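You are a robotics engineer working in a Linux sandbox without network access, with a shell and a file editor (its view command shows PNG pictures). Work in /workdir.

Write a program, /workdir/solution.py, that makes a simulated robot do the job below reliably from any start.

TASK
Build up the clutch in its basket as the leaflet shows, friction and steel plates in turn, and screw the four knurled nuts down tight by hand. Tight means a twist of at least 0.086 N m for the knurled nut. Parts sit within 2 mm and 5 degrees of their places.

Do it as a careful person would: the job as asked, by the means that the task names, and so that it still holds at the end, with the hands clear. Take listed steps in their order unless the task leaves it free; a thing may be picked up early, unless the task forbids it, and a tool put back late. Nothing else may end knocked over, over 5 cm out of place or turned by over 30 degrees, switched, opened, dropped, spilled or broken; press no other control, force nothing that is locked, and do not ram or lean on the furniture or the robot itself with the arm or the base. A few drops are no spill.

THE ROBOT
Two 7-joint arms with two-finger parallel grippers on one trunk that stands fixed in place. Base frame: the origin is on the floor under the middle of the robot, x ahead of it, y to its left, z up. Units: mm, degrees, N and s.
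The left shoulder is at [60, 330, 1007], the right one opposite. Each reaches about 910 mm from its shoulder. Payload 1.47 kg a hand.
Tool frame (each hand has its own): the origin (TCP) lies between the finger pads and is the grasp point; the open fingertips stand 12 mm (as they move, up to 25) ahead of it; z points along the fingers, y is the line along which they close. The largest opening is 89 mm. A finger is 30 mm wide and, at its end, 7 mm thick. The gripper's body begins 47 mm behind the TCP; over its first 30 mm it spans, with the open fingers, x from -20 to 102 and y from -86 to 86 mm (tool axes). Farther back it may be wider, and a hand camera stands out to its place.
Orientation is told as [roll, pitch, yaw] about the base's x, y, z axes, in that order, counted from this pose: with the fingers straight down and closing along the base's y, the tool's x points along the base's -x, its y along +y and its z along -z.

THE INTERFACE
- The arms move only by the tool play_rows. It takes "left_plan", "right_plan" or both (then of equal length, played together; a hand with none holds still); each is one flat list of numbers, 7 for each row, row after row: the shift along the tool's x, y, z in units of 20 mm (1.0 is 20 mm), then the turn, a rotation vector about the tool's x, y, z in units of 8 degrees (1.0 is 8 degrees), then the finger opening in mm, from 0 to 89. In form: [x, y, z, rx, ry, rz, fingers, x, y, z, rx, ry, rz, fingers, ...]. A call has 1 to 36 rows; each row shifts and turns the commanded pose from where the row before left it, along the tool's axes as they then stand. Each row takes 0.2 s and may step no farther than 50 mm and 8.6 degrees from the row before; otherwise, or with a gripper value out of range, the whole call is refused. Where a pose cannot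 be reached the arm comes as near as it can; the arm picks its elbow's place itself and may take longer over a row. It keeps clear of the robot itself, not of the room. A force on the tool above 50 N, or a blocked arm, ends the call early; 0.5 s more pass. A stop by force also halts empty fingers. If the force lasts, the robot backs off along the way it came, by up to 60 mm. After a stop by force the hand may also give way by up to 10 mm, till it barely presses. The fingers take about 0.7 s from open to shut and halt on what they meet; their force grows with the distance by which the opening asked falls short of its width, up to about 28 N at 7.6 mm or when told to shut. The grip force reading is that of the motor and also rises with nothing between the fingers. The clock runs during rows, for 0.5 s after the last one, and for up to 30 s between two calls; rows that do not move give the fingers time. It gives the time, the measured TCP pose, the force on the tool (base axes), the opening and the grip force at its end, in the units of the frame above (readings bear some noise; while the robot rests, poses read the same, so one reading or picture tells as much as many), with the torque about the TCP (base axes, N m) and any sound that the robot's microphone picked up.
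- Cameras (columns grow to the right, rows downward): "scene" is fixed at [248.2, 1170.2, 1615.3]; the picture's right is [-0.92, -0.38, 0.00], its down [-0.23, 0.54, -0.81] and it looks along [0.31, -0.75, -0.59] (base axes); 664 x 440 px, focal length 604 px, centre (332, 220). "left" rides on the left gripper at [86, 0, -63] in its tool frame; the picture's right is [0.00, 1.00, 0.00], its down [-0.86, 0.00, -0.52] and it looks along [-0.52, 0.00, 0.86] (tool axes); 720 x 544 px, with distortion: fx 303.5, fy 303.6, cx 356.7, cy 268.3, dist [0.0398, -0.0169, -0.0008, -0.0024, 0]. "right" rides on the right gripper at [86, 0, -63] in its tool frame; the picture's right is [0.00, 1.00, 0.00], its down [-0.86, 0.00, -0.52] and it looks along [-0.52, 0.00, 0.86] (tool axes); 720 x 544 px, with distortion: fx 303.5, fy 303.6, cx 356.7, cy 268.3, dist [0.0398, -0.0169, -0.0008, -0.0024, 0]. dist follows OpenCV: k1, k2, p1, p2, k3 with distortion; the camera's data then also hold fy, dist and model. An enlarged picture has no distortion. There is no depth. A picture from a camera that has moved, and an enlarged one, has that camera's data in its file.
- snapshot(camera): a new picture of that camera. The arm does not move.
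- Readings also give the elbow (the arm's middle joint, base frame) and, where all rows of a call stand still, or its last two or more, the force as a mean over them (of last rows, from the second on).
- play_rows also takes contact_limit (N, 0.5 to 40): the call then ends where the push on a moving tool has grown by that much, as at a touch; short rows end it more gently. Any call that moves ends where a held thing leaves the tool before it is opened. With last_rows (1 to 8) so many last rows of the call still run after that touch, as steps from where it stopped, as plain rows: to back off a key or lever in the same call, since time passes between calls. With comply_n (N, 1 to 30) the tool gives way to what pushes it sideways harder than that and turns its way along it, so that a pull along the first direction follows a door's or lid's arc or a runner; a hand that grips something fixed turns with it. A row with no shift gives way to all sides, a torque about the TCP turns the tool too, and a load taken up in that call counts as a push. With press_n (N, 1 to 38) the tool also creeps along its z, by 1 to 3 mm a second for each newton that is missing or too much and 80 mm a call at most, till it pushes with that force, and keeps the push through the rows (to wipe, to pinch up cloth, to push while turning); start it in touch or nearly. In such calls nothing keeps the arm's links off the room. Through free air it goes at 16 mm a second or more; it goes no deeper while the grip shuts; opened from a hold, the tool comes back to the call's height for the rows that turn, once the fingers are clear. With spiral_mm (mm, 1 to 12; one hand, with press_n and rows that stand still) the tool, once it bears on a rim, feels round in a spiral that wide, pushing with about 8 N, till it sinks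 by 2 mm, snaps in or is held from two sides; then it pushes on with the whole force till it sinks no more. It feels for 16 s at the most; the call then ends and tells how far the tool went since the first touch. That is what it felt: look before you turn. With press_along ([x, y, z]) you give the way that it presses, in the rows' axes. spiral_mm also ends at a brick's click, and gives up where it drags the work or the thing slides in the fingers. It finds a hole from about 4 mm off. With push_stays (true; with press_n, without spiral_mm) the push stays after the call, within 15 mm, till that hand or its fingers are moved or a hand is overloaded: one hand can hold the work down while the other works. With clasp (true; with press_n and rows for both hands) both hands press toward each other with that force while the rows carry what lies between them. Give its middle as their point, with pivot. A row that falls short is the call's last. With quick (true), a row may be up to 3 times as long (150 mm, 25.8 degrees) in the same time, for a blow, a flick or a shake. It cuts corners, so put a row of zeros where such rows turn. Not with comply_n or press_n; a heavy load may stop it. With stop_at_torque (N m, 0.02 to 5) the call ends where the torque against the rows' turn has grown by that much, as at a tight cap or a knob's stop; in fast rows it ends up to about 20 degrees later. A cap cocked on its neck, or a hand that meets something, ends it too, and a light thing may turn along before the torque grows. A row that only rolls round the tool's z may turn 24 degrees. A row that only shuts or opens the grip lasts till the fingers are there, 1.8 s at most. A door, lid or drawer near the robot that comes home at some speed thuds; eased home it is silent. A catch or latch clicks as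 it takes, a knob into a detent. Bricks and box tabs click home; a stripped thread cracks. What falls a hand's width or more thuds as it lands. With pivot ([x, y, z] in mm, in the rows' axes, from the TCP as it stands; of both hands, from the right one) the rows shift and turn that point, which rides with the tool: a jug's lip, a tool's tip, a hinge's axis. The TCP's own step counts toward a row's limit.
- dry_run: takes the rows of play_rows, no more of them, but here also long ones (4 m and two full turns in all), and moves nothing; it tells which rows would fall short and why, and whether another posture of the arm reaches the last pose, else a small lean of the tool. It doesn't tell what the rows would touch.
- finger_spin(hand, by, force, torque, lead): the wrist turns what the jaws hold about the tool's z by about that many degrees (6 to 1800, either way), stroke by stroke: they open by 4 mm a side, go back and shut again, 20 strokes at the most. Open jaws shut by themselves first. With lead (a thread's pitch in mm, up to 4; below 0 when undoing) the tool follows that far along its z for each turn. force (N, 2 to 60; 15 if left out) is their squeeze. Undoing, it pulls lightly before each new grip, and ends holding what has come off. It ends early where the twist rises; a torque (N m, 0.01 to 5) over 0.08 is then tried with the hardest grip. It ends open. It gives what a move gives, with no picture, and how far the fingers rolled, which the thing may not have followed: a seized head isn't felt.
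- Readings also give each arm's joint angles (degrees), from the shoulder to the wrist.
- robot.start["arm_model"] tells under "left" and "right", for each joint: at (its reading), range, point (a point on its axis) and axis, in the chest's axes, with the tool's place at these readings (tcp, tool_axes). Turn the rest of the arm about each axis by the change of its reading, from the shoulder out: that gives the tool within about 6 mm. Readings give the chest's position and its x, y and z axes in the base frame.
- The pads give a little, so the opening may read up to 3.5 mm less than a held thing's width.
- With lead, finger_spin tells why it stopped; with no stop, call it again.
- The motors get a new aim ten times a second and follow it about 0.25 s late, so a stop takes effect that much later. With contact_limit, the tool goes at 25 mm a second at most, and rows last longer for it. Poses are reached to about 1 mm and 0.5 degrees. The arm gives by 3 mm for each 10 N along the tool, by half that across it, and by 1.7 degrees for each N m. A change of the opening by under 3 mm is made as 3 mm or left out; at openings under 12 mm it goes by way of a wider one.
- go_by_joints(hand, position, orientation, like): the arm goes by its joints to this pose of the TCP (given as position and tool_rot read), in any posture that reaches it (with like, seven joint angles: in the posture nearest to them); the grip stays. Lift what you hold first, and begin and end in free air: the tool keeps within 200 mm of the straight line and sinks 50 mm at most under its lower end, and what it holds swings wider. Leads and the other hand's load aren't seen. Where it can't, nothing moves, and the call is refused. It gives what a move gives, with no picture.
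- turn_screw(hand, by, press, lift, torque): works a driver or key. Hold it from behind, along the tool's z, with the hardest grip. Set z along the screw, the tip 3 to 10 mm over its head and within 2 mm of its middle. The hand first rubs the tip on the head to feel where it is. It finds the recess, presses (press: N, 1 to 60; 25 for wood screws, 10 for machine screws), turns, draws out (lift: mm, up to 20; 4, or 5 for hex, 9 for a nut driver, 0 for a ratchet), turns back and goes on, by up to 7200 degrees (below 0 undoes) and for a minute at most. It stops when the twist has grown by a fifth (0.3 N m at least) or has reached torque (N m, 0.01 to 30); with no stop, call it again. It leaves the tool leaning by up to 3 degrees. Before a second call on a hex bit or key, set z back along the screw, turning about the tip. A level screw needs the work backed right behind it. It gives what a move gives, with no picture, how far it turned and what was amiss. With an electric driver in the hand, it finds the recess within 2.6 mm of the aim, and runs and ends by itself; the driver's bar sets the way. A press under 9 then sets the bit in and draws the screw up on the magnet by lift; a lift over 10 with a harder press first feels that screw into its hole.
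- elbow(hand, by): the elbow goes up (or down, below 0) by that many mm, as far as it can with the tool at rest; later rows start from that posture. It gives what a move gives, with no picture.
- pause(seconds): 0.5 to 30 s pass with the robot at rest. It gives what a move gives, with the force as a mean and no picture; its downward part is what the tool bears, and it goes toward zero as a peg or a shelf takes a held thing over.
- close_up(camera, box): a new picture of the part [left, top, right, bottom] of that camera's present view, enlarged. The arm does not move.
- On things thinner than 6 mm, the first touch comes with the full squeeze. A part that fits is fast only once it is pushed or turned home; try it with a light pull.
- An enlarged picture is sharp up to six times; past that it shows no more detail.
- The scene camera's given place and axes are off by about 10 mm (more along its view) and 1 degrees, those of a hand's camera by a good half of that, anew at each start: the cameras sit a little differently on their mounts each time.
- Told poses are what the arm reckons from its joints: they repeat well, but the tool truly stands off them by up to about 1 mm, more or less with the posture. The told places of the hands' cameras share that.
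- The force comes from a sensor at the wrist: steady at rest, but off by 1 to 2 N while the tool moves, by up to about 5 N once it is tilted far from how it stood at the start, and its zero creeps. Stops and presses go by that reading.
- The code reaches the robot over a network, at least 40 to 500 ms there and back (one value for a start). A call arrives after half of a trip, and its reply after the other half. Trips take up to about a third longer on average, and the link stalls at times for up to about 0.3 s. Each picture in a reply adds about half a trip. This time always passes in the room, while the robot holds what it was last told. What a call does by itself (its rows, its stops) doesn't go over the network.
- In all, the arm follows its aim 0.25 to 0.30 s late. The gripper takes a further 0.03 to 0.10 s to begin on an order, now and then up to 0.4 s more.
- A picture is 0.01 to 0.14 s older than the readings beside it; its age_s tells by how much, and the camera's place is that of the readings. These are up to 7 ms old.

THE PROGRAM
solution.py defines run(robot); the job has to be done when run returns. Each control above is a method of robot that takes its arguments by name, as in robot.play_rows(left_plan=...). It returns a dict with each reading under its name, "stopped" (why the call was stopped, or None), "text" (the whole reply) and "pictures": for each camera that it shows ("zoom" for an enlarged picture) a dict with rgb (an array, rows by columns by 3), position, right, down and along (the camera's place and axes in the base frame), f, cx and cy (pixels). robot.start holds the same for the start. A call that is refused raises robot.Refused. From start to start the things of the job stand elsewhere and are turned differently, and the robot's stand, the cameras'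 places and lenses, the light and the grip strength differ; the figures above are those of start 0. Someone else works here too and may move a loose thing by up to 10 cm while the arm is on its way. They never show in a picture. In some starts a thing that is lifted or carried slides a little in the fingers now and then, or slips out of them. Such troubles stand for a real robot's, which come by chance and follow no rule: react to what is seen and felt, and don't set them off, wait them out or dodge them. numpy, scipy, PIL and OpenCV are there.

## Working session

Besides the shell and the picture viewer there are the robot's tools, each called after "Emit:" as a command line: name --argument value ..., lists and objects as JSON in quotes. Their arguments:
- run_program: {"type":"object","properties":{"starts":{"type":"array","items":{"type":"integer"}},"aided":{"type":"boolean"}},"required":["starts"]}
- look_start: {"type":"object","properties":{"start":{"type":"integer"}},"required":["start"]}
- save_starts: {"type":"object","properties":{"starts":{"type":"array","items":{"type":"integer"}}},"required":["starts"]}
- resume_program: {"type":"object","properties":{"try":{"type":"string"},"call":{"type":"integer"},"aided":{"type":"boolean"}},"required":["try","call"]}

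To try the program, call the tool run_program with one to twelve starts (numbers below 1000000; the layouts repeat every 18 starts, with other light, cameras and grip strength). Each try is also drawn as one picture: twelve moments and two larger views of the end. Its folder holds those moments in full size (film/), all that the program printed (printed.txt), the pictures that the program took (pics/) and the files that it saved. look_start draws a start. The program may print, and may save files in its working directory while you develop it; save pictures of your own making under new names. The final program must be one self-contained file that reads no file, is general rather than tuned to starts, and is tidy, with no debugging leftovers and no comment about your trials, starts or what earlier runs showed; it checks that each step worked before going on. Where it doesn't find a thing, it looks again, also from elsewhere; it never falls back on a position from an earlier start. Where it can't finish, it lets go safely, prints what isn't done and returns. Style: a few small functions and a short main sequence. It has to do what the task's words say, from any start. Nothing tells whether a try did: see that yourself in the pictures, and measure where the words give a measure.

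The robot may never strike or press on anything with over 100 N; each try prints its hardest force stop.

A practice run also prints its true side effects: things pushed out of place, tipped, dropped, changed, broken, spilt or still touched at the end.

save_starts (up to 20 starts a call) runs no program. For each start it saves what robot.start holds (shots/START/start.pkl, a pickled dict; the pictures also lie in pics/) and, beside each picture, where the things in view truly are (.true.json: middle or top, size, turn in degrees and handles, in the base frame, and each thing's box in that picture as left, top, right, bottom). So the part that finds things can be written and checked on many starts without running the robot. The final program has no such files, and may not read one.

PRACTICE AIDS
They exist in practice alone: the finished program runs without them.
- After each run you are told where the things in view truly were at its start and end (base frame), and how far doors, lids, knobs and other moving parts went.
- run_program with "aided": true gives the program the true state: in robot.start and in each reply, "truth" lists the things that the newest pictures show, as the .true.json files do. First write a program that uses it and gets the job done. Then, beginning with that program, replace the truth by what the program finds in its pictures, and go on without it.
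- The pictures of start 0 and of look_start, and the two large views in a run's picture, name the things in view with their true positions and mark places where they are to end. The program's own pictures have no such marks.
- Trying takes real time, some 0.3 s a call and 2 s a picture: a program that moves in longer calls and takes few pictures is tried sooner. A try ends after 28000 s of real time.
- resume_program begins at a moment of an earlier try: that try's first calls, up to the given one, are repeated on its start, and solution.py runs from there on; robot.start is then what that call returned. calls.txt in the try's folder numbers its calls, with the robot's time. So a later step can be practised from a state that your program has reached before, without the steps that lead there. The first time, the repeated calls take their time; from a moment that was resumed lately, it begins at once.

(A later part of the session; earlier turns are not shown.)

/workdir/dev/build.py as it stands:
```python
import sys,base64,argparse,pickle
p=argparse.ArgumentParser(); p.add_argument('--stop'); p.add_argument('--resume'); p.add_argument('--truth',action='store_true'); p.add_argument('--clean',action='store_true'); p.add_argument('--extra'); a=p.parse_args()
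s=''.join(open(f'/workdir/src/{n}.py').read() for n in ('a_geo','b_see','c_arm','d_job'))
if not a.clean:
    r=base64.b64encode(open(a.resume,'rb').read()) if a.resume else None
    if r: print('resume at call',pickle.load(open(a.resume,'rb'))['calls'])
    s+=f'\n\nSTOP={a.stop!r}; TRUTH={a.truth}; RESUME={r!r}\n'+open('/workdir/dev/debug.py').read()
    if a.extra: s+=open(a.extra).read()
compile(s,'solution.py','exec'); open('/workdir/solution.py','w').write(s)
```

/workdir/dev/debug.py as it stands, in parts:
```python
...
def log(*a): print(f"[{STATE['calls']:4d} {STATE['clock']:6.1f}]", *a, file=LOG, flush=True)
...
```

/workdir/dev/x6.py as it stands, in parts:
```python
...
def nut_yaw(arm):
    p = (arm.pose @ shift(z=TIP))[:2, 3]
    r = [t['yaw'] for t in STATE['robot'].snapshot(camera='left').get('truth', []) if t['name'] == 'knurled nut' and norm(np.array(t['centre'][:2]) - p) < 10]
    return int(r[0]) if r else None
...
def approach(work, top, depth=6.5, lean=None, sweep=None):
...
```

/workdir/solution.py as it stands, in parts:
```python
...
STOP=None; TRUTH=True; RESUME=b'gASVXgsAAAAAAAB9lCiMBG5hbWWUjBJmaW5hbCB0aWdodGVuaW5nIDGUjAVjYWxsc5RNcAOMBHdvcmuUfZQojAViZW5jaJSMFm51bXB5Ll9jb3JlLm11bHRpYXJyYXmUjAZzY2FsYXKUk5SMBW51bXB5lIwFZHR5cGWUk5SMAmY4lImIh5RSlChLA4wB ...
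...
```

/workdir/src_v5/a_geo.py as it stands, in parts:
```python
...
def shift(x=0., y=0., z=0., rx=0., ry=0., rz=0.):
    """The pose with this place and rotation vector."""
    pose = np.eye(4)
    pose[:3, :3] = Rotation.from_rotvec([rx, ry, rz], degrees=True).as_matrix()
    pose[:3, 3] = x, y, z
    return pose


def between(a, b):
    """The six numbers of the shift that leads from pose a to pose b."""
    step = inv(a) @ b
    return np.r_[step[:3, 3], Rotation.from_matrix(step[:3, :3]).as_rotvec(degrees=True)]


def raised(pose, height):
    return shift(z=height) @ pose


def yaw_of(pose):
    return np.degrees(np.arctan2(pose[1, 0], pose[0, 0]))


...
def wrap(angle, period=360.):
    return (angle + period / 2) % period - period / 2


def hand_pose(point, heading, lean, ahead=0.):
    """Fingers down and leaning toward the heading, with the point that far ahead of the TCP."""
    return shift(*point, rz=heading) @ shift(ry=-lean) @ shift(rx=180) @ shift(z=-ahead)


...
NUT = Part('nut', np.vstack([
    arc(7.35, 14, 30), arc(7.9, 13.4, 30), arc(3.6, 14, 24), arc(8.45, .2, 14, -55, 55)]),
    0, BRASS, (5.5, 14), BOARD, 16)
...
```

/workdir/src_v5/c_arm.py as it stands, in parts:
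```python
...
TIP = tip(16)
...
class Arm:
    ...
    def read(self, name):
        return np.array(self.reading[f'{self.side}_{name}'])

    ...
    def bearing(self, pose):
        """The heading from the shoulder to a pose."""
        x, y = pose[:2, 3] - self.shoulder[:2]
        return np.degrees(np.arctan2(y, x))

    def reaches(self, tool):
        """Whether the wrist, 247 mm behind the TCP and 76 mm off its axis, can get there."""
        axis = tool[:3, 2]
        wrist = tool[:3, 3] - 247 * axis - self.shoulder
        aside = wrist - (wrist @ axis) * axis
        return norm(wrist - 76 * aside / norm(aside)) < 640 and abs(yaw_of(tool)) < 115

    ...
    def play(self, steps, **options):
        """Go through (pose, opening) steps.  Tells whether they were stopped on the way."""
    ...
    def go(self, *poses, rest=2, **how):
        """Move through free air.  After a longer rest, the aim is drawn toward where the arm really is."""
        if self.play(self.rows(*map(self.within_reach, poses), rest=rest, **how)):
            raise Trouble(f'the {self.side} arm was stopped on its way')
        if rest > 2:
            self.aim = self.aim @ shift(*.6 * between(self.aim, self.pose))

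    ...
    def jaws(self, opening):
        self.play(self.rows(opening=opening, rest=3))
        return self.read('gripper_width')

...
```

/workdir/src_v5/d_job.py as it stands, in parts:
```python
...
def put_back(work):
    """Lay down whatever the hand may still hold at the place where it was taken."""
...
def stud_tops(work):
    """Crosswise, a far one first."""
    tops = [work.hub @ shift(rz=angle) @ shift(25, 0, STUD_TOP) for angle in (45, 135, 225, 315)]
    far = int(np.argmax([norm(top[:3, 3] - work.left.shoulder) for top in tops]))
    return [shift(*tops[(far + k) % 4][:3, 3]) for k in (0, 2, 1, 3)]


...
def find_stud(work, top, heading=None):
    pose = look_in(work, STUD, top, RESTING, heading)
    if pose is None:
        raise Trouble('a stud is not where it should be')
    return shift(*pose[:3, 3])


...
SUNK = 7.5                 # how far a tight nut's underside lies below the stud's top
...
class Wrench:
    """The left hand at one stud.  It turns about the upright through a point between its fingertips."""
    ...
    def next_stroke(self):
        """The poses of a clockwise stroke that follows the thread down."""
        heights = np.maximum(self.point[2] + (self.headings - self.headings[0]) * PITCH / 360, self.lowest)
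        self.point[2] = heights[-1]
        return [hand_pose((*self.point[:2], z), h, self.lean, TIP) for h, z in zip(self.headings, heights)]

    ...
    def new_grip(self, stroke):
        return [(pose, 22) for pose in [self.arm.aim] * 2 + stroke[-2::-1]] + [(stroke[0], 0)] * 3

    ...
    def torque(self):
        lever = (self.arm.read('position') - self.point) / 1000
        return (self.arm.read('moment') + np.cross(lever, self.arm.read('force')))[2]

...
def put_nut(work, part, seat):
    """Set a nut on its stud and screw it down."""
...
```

```bash
cd /workdir && cp dev/x6.py dev/x8.py && cat >> dev/x8.py <<'EOF'
def run_stroke(w, sweep=None, step=8.5, sign=1, n=1, label='', **opt):
    arm = w.arm; sweep = sweep or w.sweep; mid = w.headings.mean()
    H = mid + sign * np.linspace(sweep / 2, -sweep / 2, int(np.ceil(sweep / step)) + 1)
    P = [hand_pose(w.point, h, w.lean, TIP) for h in H]; out = []
    for _ in range(n):
        h0 = yaw_of(arm.aim)
        back = [hand_pose(w.point, h, w.lean, TIP) for h in np.linspace(h0, H[0], int(abs(h0 - H[0]) / 8) + 2)]
        w.play([(p, 22) for p in back] + [(P[0], 22)] + [(P[0], 0)] * 3)
        plan = []; a = arm.aim
        for p in P[1:]:
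            row = between(a, p); a = p; plan += [*(row / [20, 20, 20, 8, 8, 8]).tolist(), 0.]
        arm.reading = STATE['robot'].play_rows(left_plan=plan, **opt); st = arm.reading['stopped']
        arm.aim = arm.pose if st else a
        t = w.torque(); f = norm(arm.read('force')); went = H[0] - yaw_of(arm.pose); arm.jaws(22); t -= w.torque()
        out.append(f"{nut_yaw(arm)} ({t:.3f} F{f:.0f}{' STOP@%d' % went if st else ''})")
    print('  ', label, sweep, step, opt, *out)
def spin(w, **k):
    arm = w.arm; arm.go(hand_pose(w.point, w.headings.mean(), 2, TIP), rest=3)
    arm.reading = STATE['robot'].finger_spin(hand='left', **k); arm.aim = arm.pose
    print('  spin', k, arm.reading['text'][-100:].replace('\n', ' '), nut_yaw(arm))
def leave(w): w.arm.jaws(22); w.arm.go(raised(w.arm.aim, 14), step=5.)
def test(work):
    tops = stud_tops(work); arm = work.left
    for k, top in enumerate(tops):
        print(k + 1, top[:3, 3].round(), [(sw, next((l for l in range(0, 25) if all(arm.reaches(hand_pose(raised(top, 12)[:3, 3], arm.bearing(top) + s * sw / 2, l, TIP)) for s in (-1, 0, 1))), None)) for sw in (0, 34, 51, 68, 85, 102)])
    w = approach(work, tops[3], 6.5, 4, 51)
    run_stroke(w, sign=-1, n=2, label='undo')
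    for tq in (.05, .086, .1, .12, .2): spin(w, by=200, force=60, torque=tq)
    run_stroke(w, n=2, stop_at_torque=.1); run_stroke(w, n=1, stop_at_torque=.14); run_stroke(w, n=1, stop_at_torque=.18)
    run_stroke(w, n=2); run_stroke(w, step=17, n=2, quick=True)
    leave(w)
    w = approach(work, tops[0], 6.5)
    run_stroke(w, n=4); run_stroke(w, n=1, stop_at_torque=.1); run_stroke(w, n=1, stop_at_torque=.14); run_stroke(w, step=17, n=2, quick=True)
    w.point[2] -= 3; run_stroke(w, n=2, label='d3.5')
    w.point[2] -= 3; run_stroke(w, n=2, label='d.5')
    leave(w)
EOF
python3 dev/build.py --truth --resume runs/035_start45/state_final_tightening_1.pkl --extra dev/x8.py
```

```text
resume at call 880
```

Emit:
resume_program --try "035_start45" --call 880 --aided true

```text
start 45: the program ran to its end; ended at 2384 s after 121 calls; force stops 0; side effects: none; picture: runs/038_start45/film.png
truly, at the start (base frame, mm): clutch hub middle [615.0, 223.0, 769.0], turned -70.0 degrees; friction plate middle [611.0, 368.0, 751.0], turned -70.0 degrees; steel plate middle [637.0, -58.0, 750.0], turned -95.0 degrees; friction plate middle [617.0, 508.0, 751.0], turned -70.0 degrees; steel plate middle [608.0, -195.0, 750.0], turned -81.0 degrees; friction plate middle [755.0, 362.0, 751.0], turned -70.0 degrees; steel plate middle [778.0, -87.0, 750.0], turned -67.0 degrees; friction plate middle [761.0, 502.0, 751.0], turned -70.0 degrees; pressure plate middle [749.0, -224.0, 760.0], turned -92.0 degrees; clutch lifter middle [615.0, 88.0, 755.0], turned -90.0 degrees; clutch spring middle [615.0, 48.0, 770.0], turned -90.0 degrees; clutch spring middle [659.0, 128.0, 770.0], turned -90.0 degrees; clutch spring middle [659.0, 88.0, 770.0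], turned -90.0 degrees; clutch spring middle [659.0, 48.0, 770.0], turned -90.0 degrees; knurled nut middle [571.0, 128.0, 765.0], turned 180.0 degrees; knurled nut middle [571.0, 88.0, 765.0], turned 180.0 degrees
truly, at the end (base frame, mm): clutch hub middle [785.0, 160.0, 805.0], turned -92.0 degrees; friction plate middle [785.0, 160.0, 782.0], turned -46.0 degrees; friction plate middle [785.0, 160.0, 786.0], turned -46.0 degrees; friction plate middle [785.0, 160.0, 791.0], turned -46.0 degrees; friction plate middle [785.0, 160.0, 797.0], turned -46.0 degrees; pressure plate middle [785.0, 160.0, 809.0], turned -91.0 degrees; clutch spring middle [803.0, 141.0, 815.0], turned -99.0 degrees; clutch spring middle [769.0, 177.0, 815.0], turned -94.0 degrees; clutch spring middle [804.0, 176.0, 815.0], turned -95.0 degrees; clutch spring middle [767.0, 142.0, 815.0], turned -97.0 degrees; knurled nut middle [802.0, 141.0, 834.0], turned 117.0 degrees; knurled nut middle [767.0, 142.0, 834.0], turned 119.0 degrees; knurled nut middle [768.0, 178.0, 834.0], turned 154.0 degrees; knurled nut middle [803.0, 177.0, 834.0], turned 114.0 degrees; rusty damper bush middle [655.0, -361.0, 807.0], turned 10.0 degrees; sprocket carrier middle [685.0, -390.0, 829.0], turned -90.0 degrees
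1 [803. 142. 833.] [(0, 13), (34, 13), (51, 14), (68, 16), (85, 18), (102, 21)]
2 [768. 177. 833.] [(0, 4), (34, 4), (51, 4), (68, 5), (85, 5), (102, 6)]
3 [803. 177. 833.] [(0, 11), (34, 12), (51, 12), (68, 14), (85, 15), (102, 18)]
4 [768. 142. 833.] [(0, 6), (34, 6), (51, 6), (68, 7), (85, 8), (102, 9)]
lean 4 sweep 51 depth 6.5 yaw 122
   undo 51 8.5 {} 152 (-0.043 F3) -158 (-0.023 F3)
  spin {'by': 200, 'force': 60, 'torque': 0.05} 0, 1.0]] fingers rolled: 2.0 strokes: 2 stopped: the twist at the wrist rose to the torque asked for -164
  spin {'by': 200, 'force': 60, 'torque': 0.086} , 1.0]] fingers rolled: 38.0 strokes: 2 stopped: the twist at the wrist rose to the torque asked for 171
  spin {'by': 200, 'force': 60, 'torque': 0.1} , 1.0]] fingers rolled: 21.0 strokes: 2 stopped: the twist at the wrist rose to the torque asked for 167
  spin {'by': 200, 'force': 60, 'torque': 0.12} .8] chest axes: [[1.0, 0.0, 0.0], [0.0, 1.0, 0.0], [0.0, 0.0, 1.0]] fingers rolled: 200.0 strokes: 3 139
  spin {'by': 200, 'force': 60, 'torque': 0.2} .8] chest axes: [[1.0, 0.0, 0.0], [0.0, 1.0, 0.0], [0.0, 0.0, 1.0]] fingers rolled: 200.0 strokes: 3 131
    51 8.5 {'stop_at_torque': 0.1} 130 (0.070 F1) 128 (0.080 F1)
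    51 8.5 {'stop_at_torque': 0.14} 128 (-0.010 F1 STOP@10)
    51 8.5 {'stop_at_torque': 0.18} 127 (0.070 F1)
    51 8.5 {} 126 (0.051 F2) 126 (0.041 F1)
    51 17 {'quick': True} 122 (0.040 F1) 119 (0.022 F1)
lean 18 sweep 85 depth 6.5 yaw -167
    85 8.5 {} 117 (0.087 F2) 117 (0.081 F2) 117 (0.048 F2) 117 (0.072 F2)
    85 8.5 {'stop_at_torque': 0.1} 117 (0.024 F1)
    85 8.5 {'stop_at_torque': 0.14} 117 (0.064 F2)
    85 17 {'quick': True} 117 (0.113 F1) 117 (0.118 F2)
   d3.5 85 8.5 {} 117 (0.144 F2) 117 (0.023 F2)
   d.5 85 8.5 {} 117 (0.103 F3) 117 (0.083 F3)
```

```bash
cd /workdir; ls runs | tail -2; cat runs/038*/printed.txt
```

```text
037_start45
038_start45
1 [803. 142. 833.] [(0, 13), (34, 13), (51, 14), (68, 16), (85, 18), (102, 21)]
2 [768. 177. 833.] [(0, 4), (34, 4), (51, 4), (68, 5), (85, 5), (102, 6)]
3 [803. 177. 833.] [(0, 11), (34, 12), (51, 12), (68, 14), (85, 15), (102, 18)]
4 [768. 142. 833.] [(0, 6), (34, 6), (51, 6), (68, 7), (85, 8), (102, 9)]
lean 4 sweep 51 depth 6.5 yaw 122
   undo 51 8.5 {} 152 (-0.043 F3) -158 (-0.023 F3)
  spin {'by': 200, 'force': 60, 'torque': 0.05} 0, 1.0]] fingers rolled: 2.0 strokes: 2 stopped: the twist at the wrist rose to the torque asked for -164
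  spin {'by': 200, 'force': 60, 'torque': 0.086} , 1.0]] fingers rolled: 38.0 strokes: 2 stopped: the twist at the wrist rose to the torque asked for 171
  spin {'by': 200, 'force': 60, 'torque': 0.1} , 1.0]] fingers rolled: 21.0 strokes: 2 stopped: the twist at the wrist rose to the torque asked for 167
  spin {'by': 200, 'force': 60, 'torque': 0.12} .8] chest axes: [[1.0, 0.0, 0.0], [0.0, 1.0, 0.0], [0.0, 0.0, 1.0]] fingers rolled: 200.0 strokes: 3 139
  spin {'by': 200, 'force': 60, 'torque': 0.2} .8] chest axes: [[1.0, 0.0, 0.0], [0.0, 1.0, 0.0], [0.0, 0.0, 1.0]] fingers rolled: 200.0 strokes: 3 131
    51 8.5 {'stop_at_torque': 0.1} 130 (0.070 F1) 128 (0.080 F1)
    51 8.5 {'stop_at_torque': 0.14} 128 (-0.010 F1 STOP@10)
    51 8.5 {'stop_at_torque': 0.18} 127 (0.070 F1)
    51 8.5 {} 126 (0.051 F2) 126 (0.041 F1)
    51 17 {'quick': True} 122 (0.040 F1) 119 (0.022 F1)
lean 18 sweep 85 depth 6.5 yaw -167
    85 8.5 {} 117 (0.087 F2) 117 (0.081 F2) 117 (0.048 F2) 117 (0.072 F2)
    85 8.5 {'stop_at_torque': 0.1} 117 (0.024 F1)
    85 8.5 {'stop_at_torque': 0.14} 117 (0.064 F2)
    85 17 {'quick': True} 117 (0.113 F1) 117 (0.118 F2)
   d3.5 85 8.5 {} 117 (0.144 F2) 117 (0.023 F2)
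   d.5 85 8.5 {} 117 (0.103 F3) 117 (0.083 F3)
```

```bash
cd /workdir && ls runs/035_start40 | grep -v '^[vd][0-9]' | grep -v state_ ; ls runs | tail -30 | tr '\n' ' '; echo; tail -5 runs/038_start45/log.txt; head -3 runs/038_start45/log.txt; ls -la --time-style=full-iso runs/038_start45 | head -20
```

```text
calls.txt
film
film.png
log.txt
pics
printed.txt
solution.py
032_start0 032_start14 032_start3 033_start0 033_start11 033_start14 033_start3 033_start5 033_start8 034_start0 034_start11 034_start14 034_start3 034_start5 034_start8 035_start40 035_start41 035_start42 035_start43 035_start44 035_start45 035_start46 035_start47 035_start48 035_start49 035_start50 035_start51 036_start45 037_start45 038_start45 
[ 989 2355.7]    l jaws [22.0] -> 22.0 [799.1 146.7 853.9 -56.4  18.1] err [ 0.45 -0.72  1.9 ] F [-0.6  0.  -0.6] w 22.0 0.0
[ 993 2365.7]    l jaws [22.0] -> 22.0 [799.5 146.5 851.  -56.4  18. ] err [ 0.85 -0.92  2.  ] F [-0.7  0.  -0.5] w 22.0 0.1
[ 997 2375.7]    l jaws [22.0] -> 22.0 [799.2 145.9 851.5 -56.3  18.1] err [ 0.55 -1.52  2.5 ] F [-0.6  0.1 -0.6] w 22.0 0.1
[ 999 2377.9]    l jaws [22.0] -> 22.0 [799.2 145.9 851.6 -56.3  18.1] err [ 0.55 -1.52  2.6 ] F [-0.5  0.1 -0.6] w 22.0 0.0
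[1001 2384.0] end real 2204
[ 882 2044.4]   spot v1 nut [array([767.46, 141.76, 825.31,  -0.  ,   0.  ]), array([767.45, 141.81, 825.31,  -0.  ,   0.  ])] off [-0.13 -0.14  0.  ] [0.52, 0.47]
[ 886 2053.3]    l lower [18.0] -> 0.5 [765.4  143.6  856.5  -40.5    5.52] err [-0.01  0.36  0.47] F [-0.3  0.7 -0.4] w 22.0 0.0
[ 890 2060.3]    l jaws [22.0] -> 22.0 [765.2 141.9 856.   10.9   3.8] err [-0.59  0.45 -0.14] F [-0.2  0.5 -0.5] w 22.0 0.0
total 1524
drwxr-xr-x   4 agent agent    4096 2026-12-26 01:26:58.233894595 +0000 .
drwxr-xr-x 111 agent agent    4096 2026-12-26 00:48:14.509796584 +0000 ..
-rw-r--r--   1 agent agent   22249 1970-01-01 00:00:00.000000000 +0000 calls.txt
-rw-r--r--   1 agent agent   76272 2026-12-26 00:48:24.985181573 +0000 d001.jpg
-rw-r--r--   1 agent agent   74632 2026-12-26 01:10:40.801853369 +0000 d002.jpg
drwxr-xr-x   2 agent agent    4096 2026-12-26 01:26:58.217894594 +0000 film
-rw-r--r--   1 agent agent 1124352 1970-01-01 00:00:00.000000000 +0000 film.png
-rw-r--r--   1 agent agent    3947 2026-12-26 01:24:59.850269331 +0000 log.txt
drwxr-xr-x   2 agent agent    4096 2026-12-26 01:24:48.024193973 +0000 pics
-rw-r--r--   1 agent agent    1796 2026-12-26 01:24:48.037889104 +0000 printed.txt
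-rw-r--r--   1 agent agent   67920 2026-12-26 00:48:14.516113635 +0000 solution.py
-rw-r--r--   1 agent agent   73795 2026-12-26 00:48:24.953945400 +0000 v001.jpg
-rw-r--r--   1 agent agent     738 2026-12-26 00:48:24.955678512 +0000 v001.pkl
-rw-r--r--   1 agent agent   72299 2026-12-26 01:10:40.777213465 +0000 v002.jpg
-rw-r--r--   1 agent agent     738 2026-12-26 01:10:40.778905496 +0000 v002.pkl
```

```bash
cd /workdir && for s in 40 41 44; do echo == $s; grep -E "== (nut|final)|twist" runs/035_start$s/log.txt | sed -E 's/^\[ *[0-9]+ +[0-9.]+\] +//; s/\[.*//; s/twist //; s/real.*//' | tr '\n' ' '; echo; done
```

```text
== 40
unfrom  unto  unfrom  unto  == nut 1  0.055  0.073  0.09  0.102  0.109  == nut 2  0.015  0.04  0.112  0.09  0.149  == nut 3  0.009  0.015  0.014  0.087  0.101  0.058  0.13  == nut 4  0.011  0.014  0.018  0.078  0.111  0.099  0.103  == final tightening 1  0.037  0.144  == final tightening 2  0.1  == final tightening 3  0.129  == final tightening 4  0.128  
== 41
== nut 1  0.043  0.074  0.116  0.162  0.145  == nut 2  0.029  0.047  0.087  0.112  0.13  == nut 3  unfrom  unto  0.012  0.046  0.017  0.104  0.091  0.128  == nut 4  0.041  0.024  0.04  0.096  0.087  0.076  0.077  0.114  == final tightening 1  0.095  == final tightening 2  0.099  == final tightening 3  0.1  == final tightening 4  0.1  
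== 44
== nut 1  0.027  0.047  0.141  0.153  0.135  == nut 2  0.039  0.032  0.069  0.145  0.17  0.12  == nut 3  0.043  0.037  -0.002  0.06  0.139  0.126  0.126  == nut 4  -0.002  0.013  0.037  0.128  0.129  0.129  == final tightening 1  0.116  == final tightening 2  0.11  == final tightening 3  0.133  == final tightening 4  0.094  
```

```bash
cd /workdir && cat > dev/x9.py <<'EOF'
# test: twist against true angle on bare studs
def nut_state(arm):
    p = (arm.pose @ shift(z=TIP))[:2, 3]
    r = [t for t in STATE['robot'].snapshot(camera='left').get('truth', []) if t['name'] == 'knurled nut' and norm(np.array(t['centre'][:2]) - p) < 10]
    return (int(r[0]['yaw']) % 360, r[0]['centre'][2]) if r else (-1, -1)
def probe(w):
    stroke = w.next_stroke(); w.play(w.new_grip(stroke)); out = []
    for first in range(1, len(stroke), 2):
        w.play([(p, 0) for p in stroke[first:first + 2]]); out.append((w.torque(), nut_state(w.arm)))
    g = w.arm.read('grip_force'); w.arm.jaws(22); z = w.torque()
    log('PROBE', ' '.join(f'{s[0]}:{1000 * (t - z):.0f}' for t, s in out), 'z', out[-1][1][1], 'grip', g)
    return out[-1][1][0]
def tighten(w, turns, wanted):
    log('PROBE lean', w.lean, 'sweep', w.sweep, w.point.round(1))
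    last, still = -999, 0
    for _ in range(14):
        y = probe(w); still += abs(wrap(y - last)) < 25; last = y
        if still == 2: break
    ys = []
    for _ in range(3):
        w.spin(); ys.append(nut_state(w.arm)[0])
    log('PROBE fast', ys)
    return True
Wrench.tighten = tighten
def bare_nut(work, top):
    try:
        put_nut(work, NUT, raised(find_stud(work, top), -SUNK))
    except Trouble:
        put_back(work)
def steps(work):
    STATE['work'] = work
    yield 'prepare', prepare, ()
    yield 'hub', fit_hub, ()
    for top in stud_tops(work):
        log('== nut', f"real {time.time() - STATE['t0']:.0f}")
        yield 'nut', bare_nut, (top,)
EOF
python3 dev/build.py --extra dev/x9.py
```

```text
(no output)
```

Emit:
run_program --starts '[45,44,49]' --aided true

```text
start 45: the program ran to its end; ended at 1161 s after 463 calls; force stops 0; side effects: none; picture: runs/039_start45/film.png
truly, at the start (base frame, mm): clutch hub middle [615.0, 223.0, 769.0], turned -70.0 degrees; friction plate middle [611.0, 368.0, 751.0], turned -70.0 degrees; steel plate middle [637.0, -58.0, 750.0], turned -95.0 degrees; friction plate middle [617.0, 508.0, 751.0], turned -70.0 degrees; steel plate middle [608.0, -195.0, 750.0], turned -81.0 degrees; friction plate middle [755.0, 362.0, 751.0], turned -70.0 degrees; steel plate middle [778.0, -87.0, 750.0], turned -67.0 degrees; friction plate middle [761.0, 502.0, 751.0], turned -70.0 degrees; pressure plate middle [749.0, -224.0, 760.0], turned -92.0 degrees; clutch lifter middle [615.0, 88.0, 755.0], turned -90.0 degrees; clutch spring middle [615.0, 48.0, 770.0], turned -90.0 degrees; clutch spring middle [659.0, 128.0, 770.0], turned -90.0 degrees; clutch spring middle [659.0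, 88.0, 770.0], turned -90.0 degrees; clutch spring middle [659.0, 48.0, 770.0], turned -90.0 degrees; knurled nut middle [571.0, 128.0, 765.0], turned 180.0 degrees; knurled nut middle [571.0, 88.0, 765.0], turned 180.0 degrees
truly, at the end (base frame, mm): clutch hub middle [785.0, 160.0, 805.0], turned -92.0 degrees; friction plate middle [611.0, 368.0, 751.0], turned -70.0 degrees; steel plate middle [637.0, -58.0, 750.0], turned -95.0 degrees; friction plate middle [617.0, 508.0, 751.0], turned -70.0 degrees; steel plate middle [608.0, -195.0, 750.0], turned -81.0 degrees; friction plate middle [755.0, 362.0, 751.0], turned -70.0 degrees; steel plate middle [778.0, -87.0, 750.0], turned -67.0 degrees; friction plate middle [761.0, 502.0, 751.0], turned -70.0 degrees; clutch lifter middle [615.0, 88.0, 755.0], turned -90.0 degrees; clutch spring middle [615.0, 48.0, 770.0], turned -90.0 degrees; clutch spring middle [659.0, 128.0, 770.0], turned -90.0 degrees; clutch spring middle [659.0, 88.0, 770.0], turned -90.0 degrees; clutch spring middle [659.0, 48.0, 770.0], turned -90.0 degrees; knurled nut middle [802.0, 141.0, 834.0], turned 116.0 degrees; knurled nut middle [768.0, 178.0, 834.0], turned 97.0 degrees; knurled nut middle [803.0, 177.0, 834.0], turned 108.0 degrees

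start 44: the program ran to its end; ended at 1059 s after 465 calls; force stops 0; side effects: none; picture: runs/039_start44/film.png
truly, at the start (base frame, mm): clutch hub middle [607.0, 218.0, 769.0], turned -72.0 degrees; friction plate middle [618.0, 362.0, 751.0], turned -68.0 degrees; steel plate middle [676.0, -61.0, 750.0], turned -101.0 degrees; friction plate middle [618.0, 502.0, 751.0], turned -68.0 degrees; steel plate middle [632.0, -194.0, 750.0], turned -87.0 degrees; friction plate middle [762.0, 362.0, 751.0], turned -68.0 degrees; steel plate middle [813.0, -106.0, 750.0], turned -73.0 degrees; friction plate middle [762.0, 502.0, 751.0], turned -68.0 degrees; pressure plate middle [769.0, -239.0, 760.0], turned -98.0 degrees; clutch lifter middle [620.0, 75.0, 755.0], turned -91.0 degrees; clutch spring middle [619.0, 35.0, 770.0], turned -91.0 degrees; clutch spring middle [665.0, 114.0, 770.0], turned -91.0 degrees; clutch spring middle [664.0, 74.0, 770.0], turned -91.0 degrees; clutch spring middle [663.0, 34.0, 770.0], turned -91.0 degrees; knurled nut middle [577.0, 116.0, 765.0], turned 179.0 degrees; knurled nut middle [576.0, 76.0, 765.0], turned 179.0 degrees
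truly, at the end (base frame, mm): clutch hub middle [785.0, 160.0, 805.0], turned -92.0 degrees; friction plate middle [618.0, 362.0, 751.0], turned -68.0 degrees; steel plate middle [676.0, -61.0, 750.0], turned -101.0 degrees; friction plate middle [618.0, 502.0, 751.0], turned -68.0 degrees; steel plate middle [632.0, -194.0, 750.0], turned -87.0 degrees; friction plate middle [762.0, 362.0, 751.0], turned -68.0 degrees; steel plate middle [813.0, -106.0, 750.0], turned -73.0 degrees; friction plate middle [762.0, 502.0, 751.0], turned -68.0 degrees; pressure plate middle [769.0, -239.0, 760.0], turned -98.0 degrees; clutch lifter middle [620.0, 75.0, 755.0], turned -91.0 degrees; clutch spring middle [619.0, 35.0, 770.0], turned -91.0 degrees; clutch spring middle [665.0, 114.0, 770.0], turned -91.0 degrees; clutch spring middle [664.0, 74.0, 770.0], turned -91.0 degrees; clutch spring middle [663.0, 34.0, 770.0], turned -91.0 degrees; knurled nut middle [802.0, 141.0, 834.0], turned 113.0 degrees; knurled nut middle [768.0, 178.0, 834.0], turned 90.0 degrees

start 49: the program ran to its end; ended at 978 s after 473 calls; force stops 0; side effects: none; picture: runs/039_start49/film.png
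truly, at the start (base frame, mm): clutch hub middle [615.0, 223.0, 769.0], turned -70.0 degrees; friction plate middle [618.0, 368.0, 751.0], turned -71.0 degrees; steel plate middle [608.0, -86.0, 750.0], turned -75.0 degrees; friction plate middle [626.0, 508.0, 751.0], turned -71.0 degrees; steel plate middle [627.0, -225.0, 750.0], turned -61.0 degrees; friction plate middle [761.0, 359.0, 751.0], turned -71.0 degrees; steel plate middle [751.0, -67.0, 750.0], turned -47.0 degrees; friction plate middle [770.0, 498.0, 751.0], turned -71.0 degrees; pressure plate middle [770.0, -206.0, 760.0], turned -72.0 degrees; clutch lifter middle [592.0, 87.0, 755.0], turned -90.0 degrees; clutch spring middle [592.0, 47.0, 770.0], turned -90.0 degrees; clutch spring middle [637.0, 127.0, 770.0], turned -90.0 degrees; clutch spring middle [636.0, 87.0, 770.0], turned -90.0 degrees; clutch spring middle [636.0, 47.0, 770.0], turned -90.0 degrees; knurled nut middle [549.0, 127.0, 765.0], turned 180.0 degrees; knurled nut middle [548.0, 87.0, 765.0], turned 180.0 degrees
truly, at the end (base frame, mm): clutch hub middle [785.0, 160.0, 805.0], turned -92.0 degrees; friction plate middle [618.0, 368.0, 751.0], turned -71.0 degrees; steel plate middle [608.0, -86.0, 750.0], turned -75.0 degrees; friction plate middle [626.0, 508.0, 751.0], turned -71.0 degrees; steel plate middle [627.0, -225.0, 750.0], turned -61.0 degrees; friction plate middle [761.0, 359.0, 751.0], turned -71.0 degrees; steel plate middle [751.0, -67.0, 750.0], turned -47.0 degrees; friction plate middle [770.0, 498.0, 751.0], turned -71.0 degrees; pressure plate middle [770.0, -206.0, 760.0], turned -72.0 degrees; clutch lifter middle [592.0, 87.0, 755.0], turned -90.0 degrees; clutch spring middle [592.0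, 47.0, 770.0], turned -90.0 degrees; clutch spring middle [637.0, 127.0, 770.0], turned -90.0 degrees; clutch spring middle [636.0, 87.0, 770.0], turned -90.0 degrees; clutch spring middle [636.0, 47.0, 770.0], turned -90.0 degrees; knurled nut middle [802.0, 141.0, 834.0], turned 114.0 degrees; knurled nut middle [768.0, 178.0, 834.0], turned 98.0 degrees
```

```bash
cd /workdir; for s in 45 44; do echo == $s; grep -E "PROBE|TROUBLE|== nut" runs/039_start$s/log.txt | sed -E 's/^\[ *[0-9]+ +[0-9.]+\] +//; s/PROBE //'; done
```

```text
== 45
== nut real 266
lean 18 sweep 85 [803.8 142.1 833.7]
82:-35 65:-23 48:-6 31:-12 14:-3 z 835.0 grip 22.1
357:-23 340:-5 323:-5 306:5 289:-14 z 834.0 grip 22.0
272:-44 255:-4 238:-8 221:-10 203:16 z 834.0 grip 22.0
185:-12 168:-19 151:-33 134:49 124:66 z 835.0 grip 22.0
123:47 119:71 116:58 116:60 116:98 z 834.0 grip 22.0
116:20 116:58 116:58 116:59 116:100 z 834.0 grip 21.7
fast [116, 116, 116]
== nut real 1028
lean 6 sweep 102 [768.8 178.2 834.2]
59:-3 42:-1 25:-20 8:1 351:16 334:18 z 835.0 grip 22.2
317:-34 300:-33 283:-33 266:-3 249:-27 232:4 z 834.0 grip 21.5
215:-23 198:-33 181:-22 164:-29 147:6 130:-3 z 834.0 grip 21.6
113:29 109:38 104:50 98:71 97:26 97:69 z 834.0 grip 22.3
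97:68 97:37 97:38 97:92 97:12 97:29 z 834.0 grip 22.0
97:48 97:48 97:49 97:62 97:24 97:39 z 834.0 grip 21.5
fast [97, 97, 97]
== nut real 1798
lean 16 sweep 85 [804.3 176.9 833.6]
-1:-14 -1:-44 -1:-38 -1:-10 -1:-19 z -1 grip 22.1
-1:-32 -1:-30 -1:-29 -1:-18 -1:-19 z -1 grip 21.7
-1:-15 -1:3 -1:4 -1:30 -1:-8 z -1 grip 21.4
fast [-1, -1, -1]
== nut real 2235
lean 8 sweep 85 [767.1 143.  834.2]
-1:-2 -1:5 -1:4 -1:20 -1:7 z -1 grip 21.5
-1:18 -1:-5 -1:13 -1:11 -1:18 z -1 grip 22.4
-1:27 -1:-4 -1:24 -1:22 -1:9 z -1 grip 22.4
fast [-1, -1, -1]
== 44
== nut real 243
lean 18 sweep 85 [802.8 142.5 834. ]
77:12 60:15 43:8 26:21 9:32 z 835.0 grip 28.0
352:-24 335:-20 318:-28 301:13 284:-15 z 834.0 grip 28.2
266:-26 250:1 233:17 216:15 199:4 z 835.0 grip 28.1
181:-7 164:-15 147:0 130:23 113:89 z 834.0 grip 27.6
113:98 113:89 113:85 113:121 113:141 z 834.0 grip 27.9
113:-13 113:98 113:115 113:101 113:141 z 834.0 grip 27.3
fast [113, 113, 113]
== nut real 945
lean 6 sweep 102 [767.6 178.6 833.9]
55:21 38:19 21:17 4:7 346:16 330:5 z 835.0 grip 27.5
313:2 296:-8 279:3 262:16 245:5 228:3 z 834.0 grip 28.1
211:23 194:10 177:20 160:-4 143:16 126:31 z 834.0 grip 27.7
109:31 92:110 90:80 90:100 90:100 90:108 z 834.0 grip 27.6
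90:81 90:146 90:62 90:101 90:59 90:100 z 834.0 grip 27.8
90:93 90:181 90:80 90:100 90:129 90:98 z 834.0 grip 28.1
fast [90, 90, 90]
== nut real 1650
lean 16 sweep 85 [803.  177.  833.8]
-1:36 -1:11 -1:16 -1:17 -1:-1 z -1 grip 27.9
-1:11 -1:-9 -1:-4 -1:1 -1:9 z -1 grip 28.2
-1:-15 -1:5 -1:-19 -1:-6 -1:12 z -1 grip 27.9
fast [-1, -1, -1]
== nut real 2141
lean 8 sweep 102 [765.9 143.4 834.5]
-1:23 -1:10 -1:30 -1:15 -1:13 -1:8 z -1 grip 27.3
-1:29 -1:27 -1:-5 -1:12 -1:9 -1:23 z -1 grip 27.6
-1:35 -1:32 -1:23 -1:16 -1:12 -1:20 z -1 grip 28.0
fast [-1, -1, -1]
```

```bash
cd /workdir && for s in 46 51; do echo == $s; awk '/== the hub/{f=1} /== plate 1/{f=0} f' runs/035_start$s/log.txt | grep -E "in_hand|lower|TROUBLE|basket|spot v[0-9]+ hub \[array" | sed -E 's/^\[ *[0-9]+ +[0-9.]+\] +//; s/ +/ /g' | cut -c1-170 | head -34; done; grep -E "PROBE" runs/039_start49/log.txt | sed -E 's/^\[ *[0-9]+ +[0-9.]+\] +//; s/PROBE //' | head -16
```

```text
== 46
spot v20 basket [array([785.91, 159.71, 776.86, 0.11, 0. ]), array([785.91, 159.71, 776.86, 0.11, 0. ])] off [-0.13 -0.26 -0.13] [0.85, 0.85]
spot v21 hub [array([635.24, 211.61, 739.08, 14.64, 0. ]), array([635.24, 211.61, 739.09, 14.65, 0. ])] off [-1.14 0.15 -1.01] [0.88, 0.87]
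l lower [33.0] -> 0.0 [634.1 212.8 794.9 -30.4 11.8] err [0.26 0.15 0.05] F [ 0. -0.2 0.1] w 74.5 0.0
in_hand v22 hub [785.74 159.59 851.95 0.03 0.37] moved(tool) [-0.48 0.2 -0.68 0.1 0. ] 0.62 w 56.0 
in_hand v23 hub [786.23 159.7 811.96 0.06 0.37] moved(tool) [0.25 0. 0.15 0.05 0.03] 0.62 w 56.0 
l lower [38.0, 6.0] -> 29.0 [785.5 160. 855.6 -45.1 12.31] err [ 0.26 -0.06 0. ] F [-0.5 -0.1 -2. ] w 56.0 28.0
l lower [30.4, 6.0] -> 28.6 [785.1 160.2 855.2 -45.1 12.31] err [-0.06 0.11 -0.13] F [-1.5 0.4 -0.5] w 56.0 27.9
l lower [30.1, 6.0] -> 29.8 [785.9 160.1 856.4 -45.1 12.31] err [-0.23 0.07 0.12] F [-0.9 0.2 -1.4] w 56.0 27.9
l lower [31.2, 6.0] -> 27.0 [784.3 160.7 853.6 -45. 12.5] err [-0.07 0.7 -0.19] F [-0.8 0.9 -1.3] w 56.0 28.0
l lower [28.9, 6.0] -> 28.7 [785. 161.6 855.3 -44.5 11.9] err [-0.42 0.78 -0.21] F [-1.7 -1. -1.6] w 56.0 28.2
l lower [30.5, 6.0] -> 28.0 [786. 159.3 854.6 -45. 12. ] err [0.56 0.46 0.14] F [-1.2 0.2 -0.1] w 56.0 27.8
l lower [29.3, 6.0] -> 28.4 [785.6 160.2 855. -45.1 12.3] err [-0.45 -0.86 0.01] F [-1. -1.4 -1.1] w 56.0 27.6
l lower [29.7, 6.0] -> 27.0 [784.3 160.1 853.6 -45.2 12.53] err [-0.03 0.88 0.22] F [-1.3 0. 0. ] w 56.0 28.1
l lower [28.7, 6.0] -> 28.1 [786.1 158.9 854.7 -45. 12.41] err [-0.49 -0.13 -0.15] F [-1.2 0.4 0. ] w 56.0 27.7
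l lower [29.6, 6.0] -> 25.4 [783.9 160.5 852. -45. 12.31] err [-0.2 -0.87 0.19] F [-2.4 0.1 -0.7] w 56.0 27.7
!! TROUBLE the part does not go in
l lower [37.6] -> 0.2 [634.9 211.8 795.6 -30.5 11.81] err [ 0.76 -0.32 0.17] F [ 0.4 -0.5 -0.1] w 56.0 28.1
spot v26 basket [[786, 160, 777]]
spot v30 hub [array([634.75, 211.96, 739.44, 15.03, 0. ]), array([634.75, 211.96, 739.44, 15.03, 0. ])] off [-1.18 -0.04 -0.49] [0.88, 0.88]
l lower [33.0] -> 0.3 [633.3 213.4 795.7 -29.9 11.9] err [-0.22 0.52 0.3 ] F [ 0.2 -0.2 0.1] w 75.2 0.1
in_hand v31 hub [785.09 159.96 850.94 -0.07 0.22] moved(tool) [-0.54 0.3 -0.01 0.08 -0.02] 0.63 w 56.0 
in_hand v32 hub [785.92 159.86 811.48 -0.07 0.16] moved(tool) [ 0.15 0. 0.41 0.17 -0.02] 0.63 w 56.0 
l lower [38.0, 6.0] -> 1.6 [784.8 160.6 828. -45. 12.2] err [-0.2 0.12 1.55] F [-1.4 0.6 1.1] w 56.0 27.8
spot v33 hub [array([786.23, 159.71, 775.67, -0.01, 0.15]), array([786.23, 159.71, 775.67, -0.01, 0.15])] off [ 0.32 -0. -1.18] [0.9, 0.9]
== 51
spot v20 basket [array([785.57, 159.27, 777.32, 0.24, 0. ]), array([785.57, 159.27, 777.32, 0.24, 0. ])] off [-0.2 -0.69 -0.24] [0.86, 0.86]
spot v21 hub [array([627. , 221.7 , 740.05, 5.78, 0. ]), array([627. , 221.7 , 740.05, 5.78, 0. ])] off [-1.99 -0.07 -1.13] [0.79, 0.79]
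l lower [33.0] -> -0.1 [626.1 222.9 796.1 -39.3 12. ] err [ 0.14 -0.14 -0.02] F [0.3 0.5 0.3] w 75.1 0.0
in_hand v22 hub [785.39 159.78 851.43 0.26 0.28] moved(tool) [-0.36 -0.57 0.15 0.1 0.02] 0.7 w 55.9 
in_hand v23 hub [785.76 159.27 812.06 0.19 0.04] moved(tool) [-0.05 -0. 0.26 0.08 -0.01] 0.68 w 55.9 
l lower [38.0, 6.0] -> 28.7 [785.3 160.1 856.7 -44.9 12. ] err [0.33 0.29 0.21] F [-0.2 0.5 -1.7] w 55.9 27.7
l lower [30.6, 6.0] -> 28.0 [784.9 159.7 856. -44.9 12. ] err [-0.17 -0.21 0.06] F [ 0.3 0.3 -2.1] w 55.9 27.9
l lower [29.7, 6.0] -> 28.9 [786. 159.3 856.9 -44.9 12. ] err [ 0.1 -0.08 0.18] F [-1. 0.7 -0.7] w 55.9 27.1
l lower [30.5, 6.0] -> 26.6 [783.9 160.7 854.6 -44.9 11.9] err [-0.2 0.73 0.08] F [ 0. 0.5 -2.3] w 55.9 27.1
l lower [28.4, 6.0] -> 27.6 [784.7 160.3 855.6 -44.9 11.9] err [-0.21 -0.34 0.09] F [-1.9 0. -0.7] w 55.9 28.2
l lower [28.8, 6.0] -> 27.7 [785. 159.5 855.7 -44.9 12.1] err [ 0.13 0.61 -0.14] F [ 0.2 0.6 -2.1] w 55.9 27.4
l lower [29.0, 6.0] -> 27.7 [785.2 159.7 855.7 -44.9 11.7] err [-0.67 -0.58 0.12] F [-1.8 -0.9 -0.8] w 55.9 27.6
l lower [29.0, 6.0] -> 27.2 [784.8 159.5 855.2 -45. 12.21] err [0.68 0.7 0.09] F [-1.1 0.7 -0.3] w 55.9 27.9
l lower [28.7, 6.0] -> 28.2 [786.2 158.6 856.2 -45. 12.11] err [ 0.57 -0.44 -0.02] F [-0.4 0.5 -1.9] w 55.9 27.4
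l lower [29.6, 6.0] -> 26.2 [783.7 160.8 854.2 -44.9 12.2] err [-0.31 0.07 0.07] F [-0.1 0.3 -1.8] w 55.9 27.8
!! TROUBLE the part does not go in
l lower [37.0] -> 0.2 [625.4 221.9 796.6 -39.2 11.7] err [-0.09 -0.41 0.23] F [ 0.1 0.4 -2.1] w 55.9 27.7
spot v26 basket [[786, 160, 777]]
spot v30 hub [array([627.18, 222.33, 740.1 , 6.48, 0. ]), array([627.17, 222.33, 740.08, 6.48, 0. ])] off [-1.82 -0.31 -1.39] [0.78, 0.78]
l lower [33.0] -> -0.1 [625.8 223.2 795.9 -38.5 12.1] err [-0.42 0.16 -0.07] F [0.1 0.4 0.1] w 74.8 0.0
in_hand v31 hub [785.2 160.17 851.14 0.36 0.24] moved(tool) [-0.65 -0.01 0.02 0.04 -0.07] 0.71 w 55.9 
in_hand v32 hub [785.86 159.27 812.14 0.39 0.55] moved(tool) [ 0.17 -0. 0.35 0.12 -0.01] 0.66 w 55.9 
l lower [38.0, 6.0] -> 1.5 [784.4 160.3 829.1 -44.6 12.41] err [-0.4 0.45 0.1 ] F [ 0.3 0.4 -1.7] w 55.9 27.2
spot v33 hub [array([785.6 , 159.4 , 775.61, 0.29, 0.19]), array([785.6 , 159.4 , 775.61, 0.29, 0.19])] off [ 0.03 0.13 -1.71] [0.88, 0.88]
lean 18 sweep 85 [803.4 142.5 833.4]
82:19 66:18 48:39 32:15 15:10 z 835.0 grip 27.7
357:-28 340:8 323:-2 306:-7 290:6 z 834.0 grip 27.7
272:3 255:16 238:9 221:17 205:25 z 834.0 grip 28.0
187:-8 171:-7 153:18 136:70 120:117 z 834.0 grip 28.2
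116:85 114:87 114:110 114:94 114:156 z 834.0 grip 28.1
114:88 114:109 114:112 114:166 114:198 z 834.0 grip 27.5
fast [114, 114, 114]
lean 6 sweep 102 [768.7 178.3 833.4]
61:-0 44:1 27:5 10:11 353:23 336:12 z 835.0 grip 27.6
319:-35 302:-33 285:-1 268:-21 251:-19 234:10 z 834.0 grip 28.1
217:-14 200:-23 183:-13 166:-13 149:-12 132:9 z 834.0 grip 27.9
115:47 106:47 97:78 97:128 97:90 97:110 z 834.0 grip 28.2
97:107 97:66 97:106 97:127 97:37 97:69 z 834.0 grip 27.8
97:96 97:59 97:67 97:118 97:57 97:120 z 834.0 grip 28.0
fast [97, 97, 97]
```

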